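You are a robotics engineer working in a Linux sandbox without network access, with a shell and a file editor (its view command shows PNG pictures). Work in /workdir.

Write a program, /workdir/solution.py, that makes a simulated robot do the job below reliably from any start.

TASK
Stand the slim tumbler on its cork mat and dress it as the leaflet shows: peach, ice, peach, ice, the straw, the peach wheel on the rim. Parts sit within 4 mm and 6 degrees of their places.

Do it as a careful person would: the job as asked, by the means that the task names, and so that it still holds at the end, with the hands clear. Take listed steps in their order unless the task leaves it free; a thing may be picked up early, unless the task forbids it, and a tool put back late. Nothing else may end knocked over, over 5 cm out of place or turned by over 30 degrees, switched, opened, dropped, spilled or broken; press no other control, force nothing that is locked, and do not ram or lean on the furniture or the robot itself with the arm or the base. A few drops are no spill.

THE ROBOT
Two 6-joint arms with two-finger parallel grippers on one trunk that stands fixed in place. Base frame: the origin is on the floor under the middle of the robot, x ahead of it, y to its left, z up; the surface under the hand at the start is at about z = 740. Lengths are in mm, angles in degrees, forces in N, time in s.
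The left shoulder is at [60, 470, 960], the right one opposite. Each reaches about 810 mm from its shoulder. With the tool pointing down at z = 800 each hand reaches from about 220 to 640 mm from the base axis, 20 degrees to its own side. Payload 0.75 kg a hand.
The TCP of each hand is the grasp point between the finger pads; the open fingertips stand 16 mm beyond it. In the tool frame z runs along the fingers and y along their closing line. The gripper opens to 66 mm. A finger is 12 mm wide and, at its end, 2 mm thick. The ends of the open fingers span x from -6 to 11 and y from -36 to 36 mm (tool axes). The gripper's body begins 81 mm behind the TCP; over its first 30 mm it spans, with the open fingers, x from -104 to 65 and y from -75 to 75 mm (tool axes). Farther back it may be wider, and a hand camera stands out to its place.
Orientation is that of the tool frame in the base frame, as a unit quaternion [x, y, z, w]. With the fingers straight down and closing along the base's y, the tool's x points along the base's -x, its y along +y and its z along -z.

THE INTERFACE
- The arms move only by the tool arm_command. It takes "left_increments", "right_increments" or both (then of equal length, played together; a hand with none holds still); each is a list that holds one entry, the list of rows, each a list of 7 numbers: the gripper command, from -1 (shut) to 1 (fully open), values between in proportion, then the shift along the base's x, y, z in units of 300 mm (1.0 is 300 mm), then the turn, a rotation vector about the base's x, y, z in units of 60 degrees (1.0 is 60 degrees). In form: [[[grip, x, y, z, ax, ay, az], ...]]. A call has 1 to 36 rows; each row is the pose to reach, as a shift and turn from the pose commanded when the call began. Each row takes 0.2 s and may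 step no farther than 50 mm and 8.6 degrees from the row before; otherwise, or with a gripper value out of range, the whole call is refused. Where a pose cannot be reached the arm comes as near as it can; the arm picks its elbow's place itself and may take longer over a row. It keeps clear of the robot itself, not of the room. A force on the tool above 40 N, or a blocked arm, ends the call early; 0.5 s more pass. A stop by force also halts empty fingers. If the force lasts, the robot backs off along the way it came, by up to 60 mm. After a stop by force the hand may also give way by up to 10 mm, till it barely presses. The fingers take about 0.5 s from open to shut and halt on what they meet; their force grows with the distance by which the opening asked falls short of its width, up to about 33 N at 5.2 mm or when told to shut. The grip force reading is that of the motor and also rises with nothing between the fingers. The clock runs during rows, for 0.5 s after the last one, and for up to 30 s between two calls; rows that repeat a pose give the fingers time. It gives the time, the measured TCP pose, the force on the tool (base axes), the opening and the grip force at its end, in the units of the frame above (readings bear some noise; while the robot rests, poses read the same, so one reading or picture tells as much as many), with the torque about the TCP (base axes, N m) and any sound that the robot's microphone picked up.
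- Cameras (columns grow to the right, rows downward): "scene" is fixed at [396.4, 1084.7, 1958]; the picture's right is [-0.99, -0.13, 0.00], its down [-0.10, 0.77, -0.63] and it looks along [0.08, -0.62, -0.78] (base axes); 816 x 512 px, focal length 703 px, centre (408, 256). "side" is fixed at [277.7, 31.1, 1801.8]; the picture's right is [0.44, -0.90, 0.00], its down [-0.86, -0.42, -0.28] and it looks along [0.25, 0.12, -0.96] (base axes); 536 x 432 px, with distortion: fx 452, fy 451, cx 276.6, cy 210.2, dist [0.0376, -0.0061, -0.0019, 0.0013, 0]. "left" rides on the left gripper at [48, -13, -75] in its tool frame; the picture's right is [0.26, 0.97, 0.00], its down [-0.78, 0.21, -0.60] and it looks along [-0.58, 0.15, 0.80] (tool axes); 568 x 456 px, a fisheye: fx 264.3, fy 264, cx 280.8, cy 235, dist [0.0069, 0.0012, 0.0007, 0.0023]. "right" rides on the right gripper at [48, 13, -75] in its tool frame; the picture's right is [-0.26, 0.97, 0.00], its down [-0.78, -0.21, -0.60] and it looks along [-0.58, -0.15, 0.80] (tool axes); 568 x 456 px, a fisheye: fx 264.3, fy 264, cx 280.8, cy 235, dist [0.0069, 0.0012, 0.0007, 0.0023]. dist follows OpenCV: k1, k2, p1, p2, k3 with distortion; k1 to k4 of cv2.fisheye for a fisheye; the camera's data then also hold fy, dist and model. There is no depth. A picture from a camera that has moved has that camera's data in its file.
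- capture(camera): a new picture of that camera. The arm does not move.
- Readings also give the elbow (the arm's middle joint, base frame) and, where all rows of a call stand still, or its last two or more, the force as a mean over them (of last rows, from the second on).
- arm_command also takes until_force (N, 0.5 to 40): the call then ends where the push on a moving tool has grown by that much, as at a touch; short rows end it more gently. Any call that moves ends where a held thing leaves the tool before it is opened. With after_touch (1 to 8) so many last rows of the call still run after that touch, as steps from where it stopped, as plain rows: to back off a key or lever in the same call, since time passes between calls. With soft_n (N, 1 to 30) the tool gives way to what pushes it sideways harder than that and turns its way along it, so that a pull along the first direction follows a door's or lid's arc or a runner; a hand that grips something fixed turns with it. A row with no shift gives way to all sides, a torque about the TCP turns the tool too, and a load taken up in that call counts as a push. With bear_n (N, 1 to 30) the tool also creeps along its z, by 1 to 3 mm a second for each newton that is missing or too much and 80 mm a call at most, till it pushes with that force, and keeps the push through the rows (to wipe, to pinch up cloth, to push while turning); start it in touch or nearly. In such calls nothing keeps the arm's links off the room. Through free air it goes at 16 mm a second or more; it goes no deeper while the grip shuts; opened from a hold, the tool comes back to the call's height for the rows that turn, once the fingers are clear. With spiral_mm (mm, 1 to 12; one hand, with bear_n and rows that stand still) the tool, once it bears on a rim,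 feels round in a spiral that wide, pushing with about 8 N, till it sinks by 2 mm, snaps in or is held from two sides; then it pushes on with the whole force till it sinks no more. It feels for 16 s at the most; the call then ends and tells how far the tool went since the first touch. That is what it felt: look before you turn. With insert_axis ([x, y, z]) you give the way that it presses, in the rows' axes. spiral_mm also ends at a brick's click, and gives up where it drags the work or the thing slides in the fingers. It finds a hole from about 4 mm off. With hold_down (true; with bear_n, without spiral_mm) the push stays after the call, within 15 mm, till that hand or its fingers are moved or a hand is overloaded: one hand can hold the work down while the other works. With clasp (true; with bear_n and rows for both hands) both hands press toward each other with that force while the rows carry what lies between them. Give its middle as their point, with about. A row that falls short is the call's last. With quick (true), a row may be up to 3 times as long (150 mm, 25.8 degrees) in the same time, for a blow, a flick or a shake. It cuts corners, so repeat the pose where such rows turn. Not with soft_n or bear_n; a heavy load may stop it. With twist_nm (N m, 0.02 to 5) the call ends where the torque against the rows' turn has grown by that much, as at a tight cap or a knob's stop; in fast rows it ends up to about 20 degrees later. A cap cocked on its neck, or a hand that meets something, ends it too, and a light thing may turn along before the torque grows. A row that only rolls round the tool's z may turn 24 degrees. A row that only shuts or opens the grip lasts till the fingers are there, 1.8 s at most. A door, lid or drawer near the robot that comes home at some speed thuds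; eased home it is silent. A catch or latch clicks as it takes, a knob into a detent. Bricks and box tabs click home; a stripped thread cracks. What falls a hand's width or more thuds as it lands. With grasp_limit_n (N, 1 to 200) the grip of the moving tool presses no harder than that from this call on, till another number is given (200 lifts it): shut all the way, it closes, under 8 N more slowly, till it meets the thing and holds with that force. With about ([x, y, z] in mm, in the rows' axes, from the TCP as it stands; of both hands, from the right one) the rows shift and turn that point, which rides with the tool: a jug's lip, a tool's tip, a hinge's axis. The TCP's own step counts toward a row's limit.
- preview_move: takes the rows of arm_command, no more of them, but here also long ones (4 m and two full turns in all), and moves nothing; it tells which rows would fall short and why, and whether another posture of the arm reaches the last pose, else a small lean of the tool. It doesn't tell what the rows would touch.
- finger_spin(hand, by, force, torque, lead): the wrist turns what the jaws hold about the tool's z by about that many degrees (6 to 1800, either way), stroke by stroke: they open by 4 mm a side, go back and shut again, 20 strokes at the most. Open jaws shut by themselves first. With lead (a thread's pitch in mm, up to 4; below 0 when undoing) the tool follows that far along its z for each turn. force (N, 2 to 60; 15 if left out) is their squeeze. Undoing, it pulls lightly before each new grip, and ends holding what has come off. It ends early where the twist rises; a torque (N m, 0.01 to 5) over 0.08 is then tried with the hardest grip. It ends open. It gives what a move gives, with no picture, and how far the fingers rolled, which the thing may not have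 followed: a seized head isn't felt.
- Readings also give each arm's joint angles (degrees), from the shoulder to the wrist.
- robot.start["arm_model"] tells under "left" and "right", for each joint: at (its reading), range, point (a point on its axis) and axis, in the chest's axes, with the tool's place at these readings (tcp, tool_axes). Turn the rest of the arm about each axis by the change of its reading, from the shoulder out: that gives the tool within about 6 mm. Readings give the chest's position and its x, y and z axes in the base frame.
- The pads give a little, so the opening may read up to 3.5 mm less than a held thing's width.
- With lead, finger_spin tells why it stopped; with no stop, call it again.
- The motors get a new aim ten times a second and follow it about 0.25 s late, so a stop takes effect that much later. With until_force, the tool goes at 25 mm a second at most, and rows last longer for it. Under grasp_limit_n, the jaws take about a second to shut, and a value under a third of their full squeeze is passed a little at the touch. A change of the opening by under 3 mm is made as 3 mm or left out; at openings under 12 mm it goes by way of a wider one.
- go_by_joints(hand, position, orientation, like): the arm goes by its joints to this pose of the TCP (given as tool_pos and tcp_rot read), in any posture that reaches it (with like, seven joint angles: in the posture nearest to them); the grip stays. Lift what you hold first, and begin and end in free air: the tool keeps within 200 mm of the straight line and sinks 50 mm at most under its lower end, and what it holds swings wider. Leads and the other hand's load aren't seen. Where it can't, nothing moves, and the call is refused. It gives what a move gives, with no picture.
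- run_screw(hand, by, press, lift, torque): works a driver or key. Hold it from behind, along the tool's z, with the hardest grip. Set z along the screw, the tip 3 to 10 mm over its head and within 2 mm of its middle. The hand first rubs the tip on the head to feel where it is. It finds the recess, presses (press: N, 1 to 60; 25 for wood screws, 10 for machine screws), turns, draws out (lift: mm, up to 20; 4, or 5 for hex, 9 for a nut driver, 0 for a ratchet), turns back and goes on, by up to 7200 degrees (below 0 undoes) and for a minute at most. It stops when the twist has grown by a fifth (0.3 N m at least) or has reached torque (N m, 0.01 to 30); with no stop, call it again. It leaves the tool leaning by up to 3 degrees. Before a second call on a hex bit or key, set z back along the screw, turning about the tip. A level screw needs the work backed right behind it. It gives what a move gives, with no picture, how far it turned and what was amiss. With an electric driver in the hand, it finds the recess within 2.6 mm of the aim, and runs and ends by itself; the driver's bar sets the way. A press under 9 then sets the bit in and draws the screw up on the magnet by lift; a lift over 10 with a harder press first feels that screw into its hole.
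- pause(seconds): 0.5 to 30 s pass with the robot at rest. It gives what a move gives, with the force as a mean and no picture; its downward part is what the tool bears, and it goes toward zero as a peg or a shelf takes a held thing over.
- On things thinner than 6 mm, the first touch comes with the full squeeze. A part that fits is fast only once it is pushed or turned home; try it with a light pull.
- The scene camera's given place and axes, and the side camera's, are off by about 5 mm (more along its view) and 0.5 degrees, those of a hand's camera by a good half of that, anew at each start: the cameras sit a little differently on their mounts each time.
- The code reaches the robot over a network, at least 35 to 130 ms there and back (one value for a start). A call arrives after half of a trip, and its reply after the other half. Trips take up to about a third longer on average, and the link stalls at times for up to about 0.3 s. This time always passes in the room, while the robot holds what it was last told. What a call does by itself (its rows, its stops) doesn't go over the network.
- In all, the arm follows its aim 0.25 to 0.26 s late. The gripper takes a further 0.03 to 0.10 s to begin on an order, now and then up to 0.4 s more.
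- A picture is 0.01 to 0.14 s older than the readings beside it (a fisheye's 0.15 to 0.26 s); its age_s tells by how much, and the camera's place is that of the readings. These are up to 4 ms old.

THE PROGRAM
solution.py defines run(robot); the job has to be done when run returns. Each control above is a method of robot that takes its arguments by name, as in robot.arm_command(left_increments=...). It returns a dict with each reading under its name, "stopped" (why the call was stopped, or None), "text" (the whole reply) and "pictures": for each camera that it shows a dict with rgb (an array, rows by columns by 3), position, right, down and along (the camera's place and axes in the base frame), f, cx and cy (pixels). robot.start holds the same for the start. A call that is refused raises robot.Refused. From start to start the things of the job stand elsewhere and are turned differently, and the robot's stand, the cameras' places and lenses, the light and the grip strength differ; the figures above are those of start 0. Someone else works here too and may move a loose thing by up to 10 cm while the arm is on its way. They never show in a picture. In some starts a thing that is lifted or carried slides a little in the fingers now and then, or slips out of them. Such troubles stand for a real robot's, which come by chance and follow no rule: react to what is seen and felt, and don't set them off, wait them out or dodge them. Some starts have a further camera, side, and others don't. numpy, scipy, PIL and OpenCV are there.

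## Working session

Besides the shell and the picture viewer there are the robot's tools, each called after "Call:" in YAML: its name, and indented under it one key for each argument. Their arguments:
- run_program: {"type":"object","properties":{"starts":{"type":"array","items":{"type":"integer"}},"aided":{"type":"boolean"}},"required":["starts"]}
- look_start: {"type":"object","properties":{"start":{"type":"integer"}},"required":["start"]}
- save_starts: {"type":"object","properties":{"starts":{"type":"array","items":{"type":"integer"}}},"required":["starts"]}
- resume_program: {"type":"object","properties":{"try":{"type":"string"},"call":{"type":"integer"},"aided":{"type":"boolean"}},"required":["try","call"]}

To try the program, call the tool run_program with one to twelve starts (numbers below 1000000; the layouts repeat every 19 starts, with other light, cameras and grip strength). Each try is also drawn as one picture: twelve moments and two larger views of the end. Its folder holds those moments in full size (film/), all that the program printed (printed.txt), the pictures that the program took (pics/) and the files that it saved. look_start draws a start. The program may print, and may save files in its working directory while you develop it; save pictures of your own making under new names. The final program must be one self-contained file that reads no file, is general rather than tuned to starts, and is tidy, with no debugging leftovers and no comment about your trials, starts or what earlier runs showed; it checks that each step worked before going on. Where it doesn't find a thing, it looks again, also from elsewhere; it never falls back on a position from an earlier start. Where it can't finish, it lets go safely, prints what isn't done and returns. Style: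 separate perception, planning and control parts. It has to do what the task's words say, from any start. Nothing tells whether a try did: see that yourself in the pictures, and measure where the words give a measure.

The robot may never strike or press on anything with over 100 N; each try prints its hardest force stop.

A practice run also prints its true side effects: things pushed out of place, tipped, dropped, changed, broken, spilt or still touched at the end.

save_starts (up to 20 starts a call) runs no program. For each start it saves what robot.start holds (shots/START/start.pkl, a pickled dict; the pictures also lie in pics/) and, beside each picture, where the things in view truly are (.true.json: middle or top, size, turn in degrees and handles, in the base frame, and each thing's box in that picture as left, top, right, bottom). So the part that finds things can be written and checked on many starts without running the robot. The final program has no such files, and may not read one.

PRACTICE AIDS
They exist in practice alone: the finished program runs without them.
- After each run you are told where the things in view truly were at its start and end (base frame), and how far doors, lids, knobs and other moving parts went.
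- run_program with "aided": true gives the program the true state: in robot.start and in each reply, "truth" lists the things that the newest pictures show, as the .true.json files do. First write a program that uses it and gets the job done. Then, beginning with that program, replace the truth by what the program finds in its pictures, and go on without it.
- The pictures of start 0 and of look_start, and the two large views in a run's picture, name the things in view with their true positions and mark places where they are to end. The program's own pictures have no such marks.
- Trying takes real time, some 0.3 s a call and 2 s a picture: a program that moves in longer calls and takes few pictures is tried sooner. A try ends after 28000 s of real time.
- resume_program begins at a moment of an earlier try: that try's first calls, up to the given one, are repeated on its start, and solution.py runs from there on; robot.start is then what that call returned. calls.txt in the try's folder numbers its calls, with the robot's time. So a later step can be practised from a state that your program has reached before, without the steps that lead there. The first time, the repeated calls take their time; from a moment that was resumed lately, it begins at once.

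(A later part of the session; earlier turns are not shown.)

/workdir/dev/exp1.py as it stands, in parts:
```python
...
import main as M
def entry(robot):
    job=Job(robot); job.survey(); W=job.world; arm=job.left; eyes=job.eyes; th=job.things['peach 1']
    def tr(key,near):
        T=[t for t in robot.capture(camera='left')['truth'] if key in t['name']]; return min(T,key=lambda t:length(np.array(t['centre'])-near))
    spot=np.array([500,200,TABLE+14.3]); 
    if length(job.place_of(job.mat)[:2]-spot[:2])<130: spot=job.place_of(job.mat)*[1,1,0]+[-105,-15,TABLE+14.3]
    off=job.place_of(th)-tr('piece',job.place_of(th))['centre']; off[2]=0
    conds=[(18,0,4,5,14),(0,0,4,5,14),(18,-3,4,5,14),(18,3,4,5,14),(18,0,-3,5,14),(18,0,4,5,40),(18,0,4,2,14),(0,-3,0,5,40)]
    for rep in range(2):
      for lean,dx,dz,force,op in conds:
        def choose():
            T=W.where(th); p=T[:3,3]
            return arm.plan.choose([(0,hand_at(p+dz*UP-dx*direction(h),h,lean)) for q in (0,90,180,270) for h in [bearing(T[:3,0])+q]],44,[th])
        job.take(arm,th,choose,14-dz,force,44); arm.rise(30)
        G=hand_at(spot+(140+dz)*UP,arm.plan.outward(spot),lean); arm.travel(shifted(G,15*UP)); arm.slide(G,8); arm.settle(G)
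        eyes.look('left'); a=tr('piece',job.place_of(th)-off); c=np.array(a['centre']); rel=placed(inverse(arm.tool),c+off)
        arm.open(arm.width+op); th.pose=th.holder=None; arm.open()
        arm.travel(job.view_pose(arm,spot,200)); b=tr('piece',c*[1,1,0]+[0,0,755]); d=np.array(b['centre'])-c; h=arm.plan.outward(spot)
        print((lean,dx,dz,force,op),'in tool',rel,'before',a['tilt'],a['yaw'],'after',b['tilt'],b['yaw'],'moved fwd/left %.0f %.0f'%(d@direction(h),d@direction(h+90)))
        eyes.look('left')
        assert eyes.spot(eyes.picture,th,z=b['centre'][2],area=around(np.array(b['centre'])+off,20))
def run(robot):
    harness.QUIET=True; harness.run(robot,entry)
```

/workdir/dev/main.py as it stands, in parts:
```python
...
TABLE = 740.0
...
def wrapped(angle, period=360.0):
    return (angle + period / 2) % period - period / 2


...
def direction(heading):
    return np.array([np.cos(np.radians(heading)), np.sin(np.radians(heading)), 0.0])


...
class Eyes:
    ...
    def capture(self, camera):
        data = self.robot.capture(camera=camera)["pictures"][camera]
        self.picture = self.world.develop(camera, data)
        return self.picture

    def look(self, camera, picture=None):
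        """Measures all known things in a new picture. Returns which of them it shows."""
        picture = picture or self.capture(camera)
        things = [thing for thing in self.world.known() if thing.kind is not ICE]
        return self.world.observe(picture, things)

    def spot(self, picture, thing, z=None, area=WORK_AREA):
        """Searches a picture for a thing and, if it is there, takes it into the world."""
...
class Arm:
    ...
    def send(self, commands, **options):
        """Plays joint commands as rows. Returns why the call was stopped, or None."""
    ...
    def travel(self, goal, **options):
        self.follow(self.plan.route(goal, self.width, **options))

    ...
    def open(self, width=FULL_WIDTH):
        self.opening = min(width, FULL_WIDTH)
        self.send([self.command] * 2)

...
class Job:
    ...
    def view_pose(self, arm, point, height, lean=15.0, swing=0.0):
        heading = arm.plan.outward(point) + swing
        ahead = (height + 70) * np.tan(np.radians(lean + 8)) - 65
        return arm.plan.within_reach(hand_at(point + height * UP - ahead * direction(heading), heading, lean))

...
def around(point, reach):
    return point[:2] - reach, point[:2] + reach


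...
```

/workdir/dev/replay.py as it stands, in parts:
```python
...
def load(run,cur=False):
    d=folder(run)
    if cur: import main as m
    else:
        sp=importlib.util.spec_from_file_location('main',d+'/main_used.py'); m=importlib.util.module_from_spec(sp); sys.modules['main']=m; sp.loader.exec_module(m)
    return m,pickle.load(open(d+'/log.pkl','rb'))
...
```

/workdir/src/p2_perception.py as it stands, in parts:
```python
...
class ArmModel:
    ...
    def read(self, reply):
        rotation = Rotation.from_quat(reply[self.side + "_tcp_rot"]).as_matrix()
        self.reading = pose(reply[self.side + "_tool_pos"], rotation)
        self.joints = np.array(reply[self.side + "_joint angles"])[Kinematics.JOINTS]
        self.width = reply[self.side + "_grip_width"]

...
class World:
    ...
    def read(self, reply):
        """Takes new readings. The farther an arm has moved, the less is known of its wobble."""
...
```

Call:
run_program:
  starts: [4]
  aided: true

```text
start 4: the program ran to its end; ended at 125 s after 106 calls; force stops 0; side effects: none; picture: runs/008_start4/film.png
truly, at the start (base frame, mm): rimmed cork mat middle [574.0, 240.0, 745.0], turned -114.0 degrees; slim sugared tumbler middle [684.0, 384.0, 820.0], turned -123.0 degrees; peach piece middle [458.0, 144.0, 764.0], turned -99.0 degrees; ice block middle [592.0, 536.0, 760.0], turned -95.0 degrees; peach piece middle [489.0, 84.0, 764.0], turned -119.0 degrees; ice block middle [578.0, 479.0, 760.0], turned -109.0 degrees; peach wheel middle [444.0, 37.0, 786.0], turned -111.0 degrees; striped straw middle [574.0, -179.0, 841.0], turned -74.0 degrees; garnish board middle [462.0, 84.0, 761.0], turned -111.0 degrees; wooden straw stand middle [571.0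, -178.0, 765.0], turned -74.0 degrees; steel ice pan middle [587.0, 508.0, 746.0], turned -103.0 degrees
truly, at the end (base frame, mm): rimmed cork mat middle [574.0, 240.0, 745.0], turned -114.0 degrees; slim sugared tumbler middle [684.0, 384.0, 820.0], turned -123.0 degrees; peach piece middle [458.0, 144.0, 764.0], turned -99.0 degrees; ice block middle [592.0, 536.0, 760.0], turned -95.0 degrees; peach piece middle [530.0, 168.0, 754.0], turned -120.0 degrees; ice block middle [578.0, 479.0, 760.0], turned -109.0 degrees; peach wheel middle [444.0, 37.0, 786.0], turned -111.0 degrees; striped straw middle [574.0, -179.0, 841.0], turned -74.0 degrees; garnish board middle [462.0, 84.0, 761.0], turned -111.0 degrees; wooden straw stand middle [571.0, -178.0, 765.0], turned -74.0 degrees; steel ice pan middle [587.0, 508.0, 746.0], turned -103.0 degrees
(18, 0, 4, 5, 14) in tool [ 1.7  1.2 18.5] before 0 -31.0 after 92 -162.0 moved fwd/left 28 13
(0, 0, 4, 5, 14) in tool [ 1.3 -0.2 16.5] before 92 142.0 after 92 152.0 moved fwd/left -4 -1
(18, -3, 4, 5, 14) in tool [ 5.5  0.6 14. ] before 93 76.0 after 0 -99.0 moved fwd/left 33 -76
Traceback (most recent call last):
  File "/workdir/dev/harness.py", line 23, in run
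    try: (entry or main.run)(r)
         ~~~~~~~~~~~~~~~~~~~^^^
  File "/workdir/dev/exp1.py", line 24, in entry
    assert eyes.spot(eyes.picture,th,z=b['centre'][2],area=around(np.array(b['centre'])+off,20))
           ~~~~~~~~~^^^^^^^^^^^^^^^^^^^^^^^^^^^^^^^^^^^^^^^^^^^^^^^^^^^^^^^^^^^^^^^^^^^^^^^^^^^^
AssertionError
calls 106 pics 30 cpu 7
```

```bash
cd /workdir/dev; python - <<'EOF'
s=open('exp1.py').read()
s=s.replace("spot=np.array([500,200,TABLE+14.3]); ","spot=np.array([480,360,TABLE+14.3])")
s=s.replace("conds=[(18,0,4,5,14),(0,0,4,5,14),(18,-3,4,5,14),(18,3,4,5,14),(18,0,-3,5,14),(18,0,4,5,40),(18,0,4,2,14),(0,-3,0,5,40)]","conds=[(0,0,4,5,14),(0,3,4,5,14),(0,-3,4,5,14),(0,0,-3,5,14),(0,0,4,5,40),(0,0,4,2,14),(18,3,4,5,14),(18,6,4,5,14),(18,0,-3,5,14),(18,0,4,5,40)]")
s=s.replace("        assert eyes.spot(eyes.picture,th,z=b['centre'][2],area=around(np.array(b['centre'])+off,20))","""        if not eyes.spot(eyes.picture,th,z=b['centre'][2],area=around(np.array(b['centre'])+off,20)):
            arm.travel(job.view_pose(arm,np.array(b['centre']),120)); eyes.look('left'); assert eyes.spot(eyes.picture,th,z=b['centre'][2],area=around(np.array(b['centre'])+off,20))""")
open('exp1.py','w').write(s)
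EOF
```

```text
(no output)
```

Call:
run_program:
  starts: [4]
  aided: true

```text
start 4: the program ran to its end; ended at 780 s after 666 calls; force stops 0; side effects: pg peach1 broken; picture: runs/009_start4/film.png
truly, at the start (base frame, mm): rimmed cork mat middle [574.0, 240.0, 745.0], turned -114.0 degrees; slim sugared tumbler middle [684.0, 384.0, 820.0], turned -123.0 degrees; peach piece middle [458.0, 144.0, 764.0], turned -99.0 degrees; ice block middle [592.0, 536.0, 760.0], turned -95.0 degrees; peach piece middle [489.0, 84.0, 764.0], turned -119.0 degrees; ice block middle [578.0, 479.0, 760.0], turned -109.0 degrees; peach wheel middle [444.0, 37.0, 786.0], turned -111.0 degrees; striped straw middle [574.0, -179.0, 841.0], turned -74.0 degrees; garnish board middle [462.0, 84.0, 761.0], turned -111.0 degrees; wooden straw stand middle [571.0, -178.0, 765.0], turned -74.0 degrees; steel ice pan middle [587.0, 508.0, 746.0], turned -103.0 degrees
truly, at the end (base frame, mm): rimmed cork mat middle [574.0, 240.0, 745.0], turned -114.0 degrees; slim sugared tumbler middle [684.0, 384.0, 820.0], turned -123.0 degrees; peach piece middle [458.0, 144.0, 764.0], turned -99.0 degrees; ice block middle [577.0, 427.0, 760.0], turned -144.0 degrees; peach piece middle [487.0, 424.0, 758.0], turned 92.0 degrees; ice block middle [542.0, 387.0, 759.0], turned 48.0 degrees; peach wheel middle [444.0, 37.0, 786.0], turned -111.0 degrees; striped straw middle [574.0, -179.0, 841.0], turned -74.0 degrees; steel ice pan middle [563.0, 421.0, 746.0], turned -98.0 degrees; garnish board middle [462.0, 84.0, 761.0], turned -111.0 degrees; wooden straw stand middle [571.0, -178.0, 765.0], turned -74.0 degrees
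(0, 0, 4, 5, 14) in tool [ 4.  -2.6 15.9] before 1 165.0 after 0 165.0 moved fwd/left 1 1
(0, 3, 4, 5, 14) in tool [ 0.7 -3.2 14.1] before 1 75.0 after 92 -150.0 moved fwd/left -16 -34
(0, -3, 4, 5, 14) in tool [ 9.7 -3.1 15.2] before 93 165.0 after 92 165.0 moved fwd/left 0 -1
(0, 0, -3, 5, 14) in tool [ 4.2 -2.3  7.3] before 91 57.0 after 180 51.0 moved fwd/left -14 60
(0, 0, 4, 5, 40) in tool [ 5.4 -2.8 16.4] before 179 -14.0 after 92 -57.0 moved fwd/left -23 13
(0, 0, 4, 2, 14) in tool [ 3.7 -2.2 16.5] before 93 -106.0 after 92 -105.0 moved fwd/left 0 0
(18, 3, 4, 5, 14) in tool [ 4.3 -2.6 17.1] before 93 169.0 after 92 161.0 moved fwd/left -8 -8
(18, 6, 4, 5, 14) in tool [-1.  -2.2 16.1] before 91 67.0 after 92 75.0 moved fwd/left -3 -2
(18, 0, -3, 5, 14) in tool [ 1.7 -3.4  9.9] before 94 -11.0 after 92 -158.0 moved fwd/left -69 77
(18, 0, 4, 5, 40) in tool [ 5.2 -1.8 15.5] before 90 127.0 after 92 -48.0 moved fwd/left -48 -3
(0, 0, 4, 5, 14) in tool [ 5.8 -2.  17. ] before 93 -106.0 after 92 -102.0 moved fwd/left -1 -0
(0, 3, 4, 5, 14) in tool [-2.  -2.7 17.5] before 92 168.0 after 92 170.0 moved fwd/left 1 0
(0, -3, 4, 5, 14) in tool [ 7.9 -2.2 16.3] before 91 58.0 after 92 -61.0 moved fwd/left -127 44
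(0, 0, -3, 5, 14) in tool [ 4.5 -1.3  9.1] before 93 -98.0 after 180 -87.0 moved fwd/left -33 4
(0, 0, 4, 5, 40) in tool [ 4.6 -1.8 15.8] before 179 -104.0 after 180 -110.0 moved fwd/left 4 -2
(0, 0, 4, 2, 14) in tool [ 4.3 -1.1 20. ] before 177 165.0 after 92 145.0 moved fwd/left 128 -19
(18, 3, 4, 5, 14) in tool [ 2.  -1.5 17.5] before 92 88.0 after 0 -50.0 moved fwd/left 114 41
(18, 6, 4, 5, 14) in tool [-0.9 -1.6 19.5] before 1 -15.0 after 91 -15.0 moved fwd/left 1 121
(18, 0, -3, 5, 14) in tool [ 49.2 162.6 141.4] before 91 26.0 after 91 26.0 moved fwd/left 0 0
(18, 0, 4, 5, 40) in tool [ 4.3 -2.1 16.9] before 92 -105.0 after 46 92.0 moved fwd/left -9 65
calls 666 pics 183 cpu 25
```

```bash
cd /workdir/dev; python - <<'EOF'
import pickle
st,log=pickle.load(open('../runs/009_start4/log.pkl','rb'))
last=None
for k,(n,kw,r) in enumerate(log):
    if n=='capture':
        p=[t['centre'] for t in r['truth'] if 'pan' in t['name']]
        if p and p!=last: print(k,'pan',p, 'tcp',tcp); last=p
    else:
        tcp=r['left_tool_pos']
        if 'grasp_limit_n' in kw: print(k,kw['grasp_limit_n'],r['left_grip_width'],r['left_finger_force'],round(r['t']-t0,1),end=' | ')
        t0=r['t']
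print(); print(log[30][2]['text'][:900])
for k in range(10,36):
    n,kw,r=log[k]
    if n!='capture': print(k,len(kw['left_increments'][0]),round(kw['left_increments'][0][-1][0],2),r['t'],r['left_grip_width'],r['left_finger_force'],end=' | ')
EOF
python - <<'EOF'
s=open('/workdir/dev/exp1.py').read()
s=s.replace("arm.open(arm.width+op); th.pose","""arm.opening=min(66,arm.width+op); arm.send([arm.command+[0.02,0,0,0,0,0]]); w=arm.width
        for cam in ['left']:
            r=robot.capture(camera=cam); print('   mid',w,[(t['centre'],t['tilt'],t['yaw']) for t in r['truth'] if 'piece' in t['name'] and t['centre'][1]>200],r['pictures'][cam]['age_s'])
        th.pose""")
s=s.replace("for rep in range(2)","for rep in range(1)").replace("conds=[","conds=[(0,0,4,5,14),(0,0,4,5,6),(0,0,4,2,4),(18,0,4,5,6),(18,0,4,5,14)] or [").replace("[480,360,","[450,330,")
open('/workdir/dev/exp1.py','w').write(s)
EOF
```

```text
1 pan [[587.0, 508.0, 746.0]] tcp [456.9, 338.7, 1040.7]
21 5 25.9 4.8 2.8 | 58 5 26.2 4.1 2.6 | 93 5 25.9 4.9 2.8 | 124 5 27.4 4.0 2.7 | 156 5 25.9 5.9 2.6 | 188 2 28.3 2.1 2.1 | 223 5 26.2 3.8 2.3 | 254 5 26.9 5.1 2.7 | 287 5 26.2 3.7 2.3 | 322 5 27.4 3.7 2.4 | 351 5 27.8 3.8 2.5 | 385 5 25.9 3.7 2.4 | 419 5 27.1 4.5 2.3 | 452 5 27.6 3.1 2.3 | 481 5 26.9 3.4 2.5 | 518 2 26.2 3.9 2.4 | 556 5 26.9 4.9 2.5 | 591 5 25.4 5.0 2.2 | 621 5 25.9 7.3 5.9 | 623 pan [[586.0, 507.0, 746.0]] tcp [517.8, 473.3, 763.9]
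628 pan [[563.0, 421.0, 746.0]] tcp [477.1, 360.1, 903.4]
650 5 23.0 5.3 3.1 | 
t: 43.7
left_tool_pos: [480.3, 357.6, 911.3]
left_tcp_rot: [0.101, 0.995, -0.003, 0.0]
left_force: [9.2, -3.8, -2.5]
left_moment: [0.09, -0.02, 0.0]
left_grip_width: 25.9
left_finger_force: 4.9
left_joint angles: [14.8, 19.6, 0.0, 92.3, 0.4, 68.2, 3.0]
left_elbow: [211.0, 430.0, 1223.1]
right_tool_pos: [350.3, -34.3, 992.8]
right_tcp_rot: [-0.003, 1.0, -0.008, -0.004]
right_force: [-1.8, -1.8, -1.2]
right_moment: [0.09, -0.04, 0.0]
right_grip_width: 66.0
right_finger_force: 0.2
right_joint angles: [56.3, 37.1, 0.0, 47.2, 0.0, 96.7, 55.9]
right_elbow: [187.0, -279.8, 1162.9]
left joints allow a turn about the tool's z of: [170.0, -170.0]
chest position: [0.0, -0.0, 960.0]
chest axes: [[1.0, 0.0, 0.0], [0.0, 1.0, 0.0], [0.0, 0.0, 1.0]]
10 4 0.33 20.0 43.9 0.0 | 11 2 0.33 20.9 43.9 0.0 | 12 2 0.33 21.9 43.9 0.1 | 13 2 0.33 22.9 43.9 0.0 | 14 2 0.33 23.8 43.9 0.1 | 16 4 0.33 25.3 43.9 0.1 | 17 2 0.33 26.2 43.9 0.0 | 18 2 0.33 27.2 43.9 0.1 | 20 2 0.33 28.3 43.9 0.1 | 21 3 -1.0 31.1 25.9 4.8 | 22 2 -1.0 32.1 25.9 4.9 | 24 4 -1.0 33.6 25.9 4.5 | 25 21 -1.0 38.3 25.9 5.3 | 26 5 -1.0 39.9 25.9 5.2 | 27 2 -1.0 40.8 25.9 4.5 | 28 2 -1.0 41.8 25.9 5.7 | 29 2 -1.0 42.8 25.9 4.8 | 30 2 -1.0 43.7 25.9 4.9 | 33 2 0.21 45.1 39.8 0.1 | 34 2 1.0 46.2 65.8 0.1 | 35 8 1.0 48.4 65.8 0.1 | 
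```

Call:
run_program:
  starts: [12]
  aided: true

```text
start 12: the program ran to its end; ended at 203 s after 171 calls; force stops 0; side effects: none; picture: runs/010_start12/film.png
truly, at the start (base frame, mm): rimmed cork mat middle [584.0, 279.0, 745.0], turned -128.0 degrees; slim sugared tumbler middle [686.0, 398.0, 820.0], turned -130.0 degrees; peach piece middle [391.0, 105.0, 764.0], turned -99.0 degrees; ice block middle [719.0, 579.0, 760.0], turned -120.0 degrees; peach piece middle [422.0, 45.0, 764.0], turned -119.0 degrees; ice block middle [682.0, 533.0, 760.0], turned -134.0 degrees; peach wheel middle [378.0, -2.0, 786.0], turned -111.0 degrees; striped straw middle [597.0, -68.0, 841.0], turned -66.0 degrees; garnish board middle [395.0, 44.0, 761.0], turned -111.0 degrees; wooden straw stand middle [594.0, -67.0, 765.0], turned -66.0 degrees; steel ice pan middle [703.0, 555.0, 746.0], turned -128.0 degrees
truly, at the end (base frame, mm): rimmed cork mat middle [584.0, 279.0, 745.0], turned -128.0 degrees; slim sugared tumbler middle [686.0, 398.0, 820.0], turned -130.0 degrees; peach piece middle [391.0, 105.0, 764.0], turned -99.0 degrees; ice block middle [719.0, 579.0, 760.0], turned -120.0 degrees; peach piece middle [375.0, 299.0, 754.0], turned 154.0 degrees; ice block middle [682.0, 533.0, 760.0], turned -134.0 degrees; peach wheel middle [378.0, -2.0, 786.0], turned -111.0 degrees; striped straw middle [597.0, -68.0, 841.0], turned -66.0 degrees; garnish board middle [395.0, 44.0, 761.0], turned -111.0 degrees; wooden straw stand middle [594.0, -67.0, 765.0], turned -66.0 degrees; steel ice pan middle [703.0, 555.0, 746.0], turned -128.0 degrees
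   mid 40.3 [([452.0, 335.0, 755.0], 1, 163.0)] 0.167
(0, 0, 4, 5, 14) in tool [ 0.5 -1.1 15.5] before 1 160.0 after 0 162.0 moved fwd/left 4 11
   mid 31.8 [([445.0, 334.0, 754.0], 0, 76.0)] 0.17
(0, 0, 4, 5, 6) in tool [ 2.7 -0.9 14. ] before 0 70.0 after 0 76.0 moved fwd/left 1 7
   mid 30.7 [([445.0, 326.0, 754.0], 0, -18.0)] 0.162
(0, 0, 4, 2, 4) in tool [ 1.  -0.9 14.2] before 0 -20.0 after 0 -18.0 moved fwd/left 1 -1
   mid 31.8 [([443.0, 327.0, 754.0], 0, -111.0)] 0.178
(18, 0, 4, 5, 6) in tool [ 2.7 -0.9 14.7] before 0 -111.0 after 0 -111.0 moved fwd/left 0 0
   mid 40.3 [([375.0, 304.0, 757.0], 4, 153.0)] 0.172
(18, 0, 4, 5, 14) in tool [ 2.5 -0.6 16. ] before 0 160.0 after 0 154.0 moved fwd/left -56 -49
calls 171 pics 53 cpu 8
```

```bash
cd /workdir/dev; python - <<'EOF'
s=open('/workdir/dev/exp1.py').read()
a=s.index("arm.opening=min(66"); b=s.index("th.pose=th.holder")
s=s[:a]+"arm.open(arm.width+op); "+s[b:]
s=s.replace("for rep in range(1)","for rep in range(7)").replace("conds=[(0,0,4,5,14),(0,0,4,5,6),(0,0,4,2,4),(18,0,4,5,6),(18,0,4,5,14)]","conds=[(18,0,4,5,4),(18,0,4,2,3.2),(0,0,4,5,4),(18,0,9,3,4)]").replace("[450,330,","[490,400,")
s=s.replace("print((lean,dx,dz,force,op),'in tool',rel,'before',a['tilt'],a['yaw'],'after',b['tilt'],b['yaw'],'moved fwd/left %.0f %.0f'%(d@direction(h),d@direction(h+90)))","res.setdefault((lean,dx,dz,force,op),[]).append('%d>%d %+d (%.0f,%.0f)'%(a['tilt'],b['tilt'],wrapped(b['yaw']-a['yaw']),d@direction(h),d@direction(h+90)))")
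s=s.replace("def entry(robot):","res={}\ndef entry(robot):").replace("harness.run(robot,entry)","harness.run(robot,entry)\n    for k,v in res.items(): print(k,' | '.join(v))")
open('/workdir/dev/exp1.py','w').write(s)
EOF
```

```text
(no output)
```

Call:
run_program:
  starts: [12]
  aided: true

```text
start 12: the program ran to its end; ended at 1094 s after 933 calls; force stops 0; side effects: none; picture: runs/011_start12/film.png
truly, at the start (base frame, mm): rimmed cork mat middle [584.0, 279.0, 745.0], turned -128.0 degrees; slim sugared tumbler middle [686.0, 398.0, 820.0], turned -130.0 degrees; peach piece middle [391.0, 105.0, 764.0], turned -99.0 degrees; ice block middle [719.0, 579.0, 760.0], turned -120.0 degrees; peach piece middle [422.0, 45.0, 764.0], turned -119.0 degrees; ice block middle [682.0, 533.0, 760.0], turned -134.0 degrees; peach wheel middle [378.0, -2.0, 786.0], turned -111.0 degrees; striped straw middle [597.0, -68.0, 841.0], turned -66.0 degrees; garnish board middle [395.0, 44.0, 761.0], turned -111.0 degrees; wooden straw stand middle [594.0, -67.0, 765.0], turned -66.0 degrees; steel ice pan middle [703.0, 555.0, 746.0], turned -128.0 degrees
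truly, at the end (base frame, mm): rimmed cork mat middle [584.0, 279.0, 745.0], turned -128.0 degrees; slim sugared tumbler middle [686.0, 398.0, 820.0], turned -130.0 degrees; peach piece middle [391.0, 105.0, 764.0], turned -99.0 degrees; ice block middle [719.0, 579.0, 760.0], turned -120.0 degrees; peach piece middle [513.0, 430.0, 754.0], turned 44.0 degrees; ice block middle [682.0, 533.0, 760.0], turned -134.0 degrees; peach wheel middle [378.0, -2.0, 786.0], turned -111.0 degrees; striped straw middle [597.0, -68.0, 841.0], turned -66.0 degrees; garnish board middle [395.0, 44.0, 761.0], turned -111.0 degrees; wooden straw stand middle [594.0, -67.0, 765.0], turned -66.0 degrees; steel ice pan middle [703.0, 555.0, 746.0], turned -128.0 degrees
calls 933 pics 255 cpu 32
(18, 0, 4, 5, 4) 0>0 +0 (1,-2) | 1>0 +0 (-2,-0) | 1>0 +0 (3,-1) | 0>0 -2 (11,4) | 92>91 +2 (0,-3) | 91>92 +24 (-3,-0) | 92>0 -177 (-37,3)
(18, 0, 4, 2, 3.2) 1>0 +7 (9,1) | 0>0 +0 (-0,1) | 0>0 +2 (1,-4) | 1>0 +15 (1,3) | 91>91 -1 (-9,-12) | 93>92 +73 (-11,-13) | 0>0 -9 (3,9)
(0, 0, 4, 5, 4) 1>0 +3 (4,4) | 0>0 +0 (-1,-0) | 0>0 -9 (8,-1) | 0>180 -2 (89,-2) | 91>92 -86 (35,-4) | 93>92 +4 (-4,0) | 1>0 +14 (-6,-5)
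(18, 0, 9, 3, 4) 0>0 -8 (-0,3) | 1>0 +0 (-1,-0) | 1>0 -167 (57,-28) | 180>91 -15 (8,29) | 91>92 +43 (29,30) | 91>92 +7 (-3,4) | 1>0 -36 (22,39)
```

```bash
cd /workdir && ls && wc -l src/*.py dev/*.py && ls runs | tail -30
```

```text
dev
pics
runs
shots
solution.py
src
start0
tmp
   153 src/p1_geometry.py
   491 src/p2_perception.py
    32 src/p3_eyes.py
   146 src/p4_planning.py
    93 src/p5_control.py
   196 src/p6_job.py
    21 dev/an1.py
    21 dev/an2.py
    54 dev/an3.py
    17 dev/an4.py
     8 dev/an5.py
    14 dev/an6.py
    13 dev/an7.py
    17 dev/an8.py
     4 dev/build.py
    72 dev/edge.py
    29 dev/exp1.py
    40 dev/geo.py
    27 dev/harness.py
    19 dev/kin.py
  1116 dev/main.py
    14 dev/montage.py
    27 dev/mot.py
    51 dev/replay.py
    63 dev/shapes.py
    22 dev/show.py
     4 dev/showlog.py
     2 dev/stub.py
    12 dev/t1.py
    11 dev/t2.py
     9 dev/t3.py
     6 dev/t4.py
    10 dev/t5.py
     6 dev/tr.py
    24 dev/util.py
  2844 total
002_start11
003_start1
004_start1
005_start7
006_start2
007_start0
007_start1
007_start3
007_start4
007_start5
007_start6
008_start4
009_start4
010_start12
011_start12
```

```bash
cd /workdir && cat src/p1_geometry.py
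```

```text
"""Dresses the peach drink glass: tumbler on its mat, peach, ice, peach, ice, straw, wheel.

Perception fits the outlines of the things to the pictures. One Kalman filter holds their
poses together with the errors of the cameras and of the arms' readings. Planning picks
hand poses that are in reach and clear of the things. Control drives the soft arms to
such poses. The job runs the steps, checks each one and repeats what went wrong.

Lengths are in mm and angles in degrees. A pose is a 4x4 matrix. A twist is a small shift
and a small turn about the pose's own origin.
"""
import itertools
from dataclasses import dataclass

import cv2
import numpy as np
from scipy.ndimage import map_coordinates
from scipy.spatial.transform import Rotation

# ======================================================================================
# Geometry
# ======================================================================================

TABLE = 740.0
UP = np.array([0.0, 0.0, 1.0])
SIDES = ("left", "right")


def unit(v):
    v = np.asarray(v, float)
    return v / np.maximum(np.linalg.norm(v, axis=-1, keepdims=True), 1e-12)


def length(v):
    return float(np.linalg.norm(v))


def wrapped(angle, period=360.0):
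    return (angle + period / 2) % period - period / 2


def bearing(v):
    return float(np.degrees(np.arctan2(v[1], v[0])))


def direction(heading):
    return np.array([np.cos(np.radians(heading)), np.sin(np.radians(heading)), 0.0])


def angle_between(a, b):
    return float(np.degrees(np.arccos(np.clip(unit(a) @ unit(b), -1, 1))))


def turn(vector):
    return cv2.Rodrigues(np.radians(np.asarray(vector, float)))[0]


def turn_onto(a, b):
    """The smallest rotation that brings direction a onto direction b."""
    return turn(unit(np.cross(a, b)) * angle_between(a, b))


def from_axes(axes):
    u, _, vt = np.linalg.svd(np.array(axes, float).T)
    return u @ vt


def pose(position=(0, 0, 0), rotation=np.eye(3)):
    T = np.eye(4)
    T[:3, :3], T[:3, 3] = rotation, position
    return T


def inverse(T):
    return pose(-T[:3, :3].T @ T[:3, 3], T[:3, :3].T)


def placed(T, points):
    return np.asarray(points, float) @ T[:3, :3].T + T[:3, 3]


def shifted(T, shift):
    return pose(T[:3, 3] + shift, T[:3, :3])


def nudged(T, twist):
    return pose(T[:3, 3] + twist[:3], turn(twist[3:]) @ T[:3, :3])


def twist_between(A, B):
    spin = Rotation.from_matrix(B[:3, :3] @ A[:3, :3].T).as_rotvec(degrees=True)
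    return np.r_[B[:3, 3] - A[:3, 3], spin]


def twists_at(offset, twists):
    """Twists (as columns) of a rigid body, told about a point that lies offset away."""
    swing = np.cross(np.radians(twists[3:].T), offset).T
    return np.vstack([twists[:3] + swing, twists[3:]])


def ring(radius, z, count=48):
    return np.array([radius * direction(a) + z * UP for a in np.arange(count) * 360 / count])


def rounded_rectangle(a, b, radius, z):
    corners = [(1, 1), (-1, 1), (-1, -1), (1, -1)]
    return np.array([[sx * (a / 2 - radius), sy * (b / 2 - radius), z] + radius * direction(90 * k + s)
                     for k, (sx, sy) in enumerate(corners) for s in np.linspace(0, 90, 5)])


def rounded_cube(side, radius):
    layers = []
    for sign, slope in itertools.product((-1, 1), np.radians([0, 30, 60, 90])):
        inset = radius * (1 - np.cos(slope))
        z = sign * (side / 2 - radius * (1 - np.sin(slope)))
        layers.append(rounded_rectangle(side - 2 * inset, side - 2 * inset, radius - inset, z))
    return np.vstack(layers)


class Kinematics:
    """One arm's six joints, from the model that the robot gives."""
    JOINTS = [0, 1, 3, 4, 5, 6]

    def __init__(self, start, side):
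        model, chest = start["arm_model"][side], np.array(start["chest position"])
        self.rest = np.array(model["at"])[self.JOINTS]
        self.limits = np.array(model["range"])[self.JOINTS]
        self.points = np.array(model["point"])[self.JOINTS] + chest
        self.axes = unit(np.array(model["axis"])[self.JOINTS])
        self.rest_pose = pose(np.array(model["tcp"]) + chest, from_axes(model["tool_axes"]))
        self.shoulder = self.points[1]

    def forward(self, joints):
        """The tool's pose, its twist per degree of each joint, and the joints' places."""
        T, axes, points = np.eye(4), [], []
        for axis, point, angle in zip(self.axes, self.points, joints - self.rest):
            axes.append(T[:3, :3] @ axis)
            points.append(placed(T, point))
            R = turn(axis * angle)
            T = T @ pose(point - R @ point, R)
        T, axes, points = T @ self.rest_pose, np.array(axes), np.array(points)
        return T, np.vstack([np.radians(np.cross(axes, T[:3, 3] - points)).T, axes.T]), points

    def solve(self, goal, joints):
        """The joints nearest to the given ones that bring the tool to the goal."""
        joints = np.array(joints, float)
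        for _ in range(40):
            T, J, _ = self.forward(joints)
            step = np.linalg.solve(J.T @ J + 1e-4 * np.eye(6), J.T @ twist_between(T, goal))
            joints += step * min(1.0, 15 / max(abs(step).max(), 1e-9))
            if abs(step).max() < 1e-3:
                break
        return joints
```

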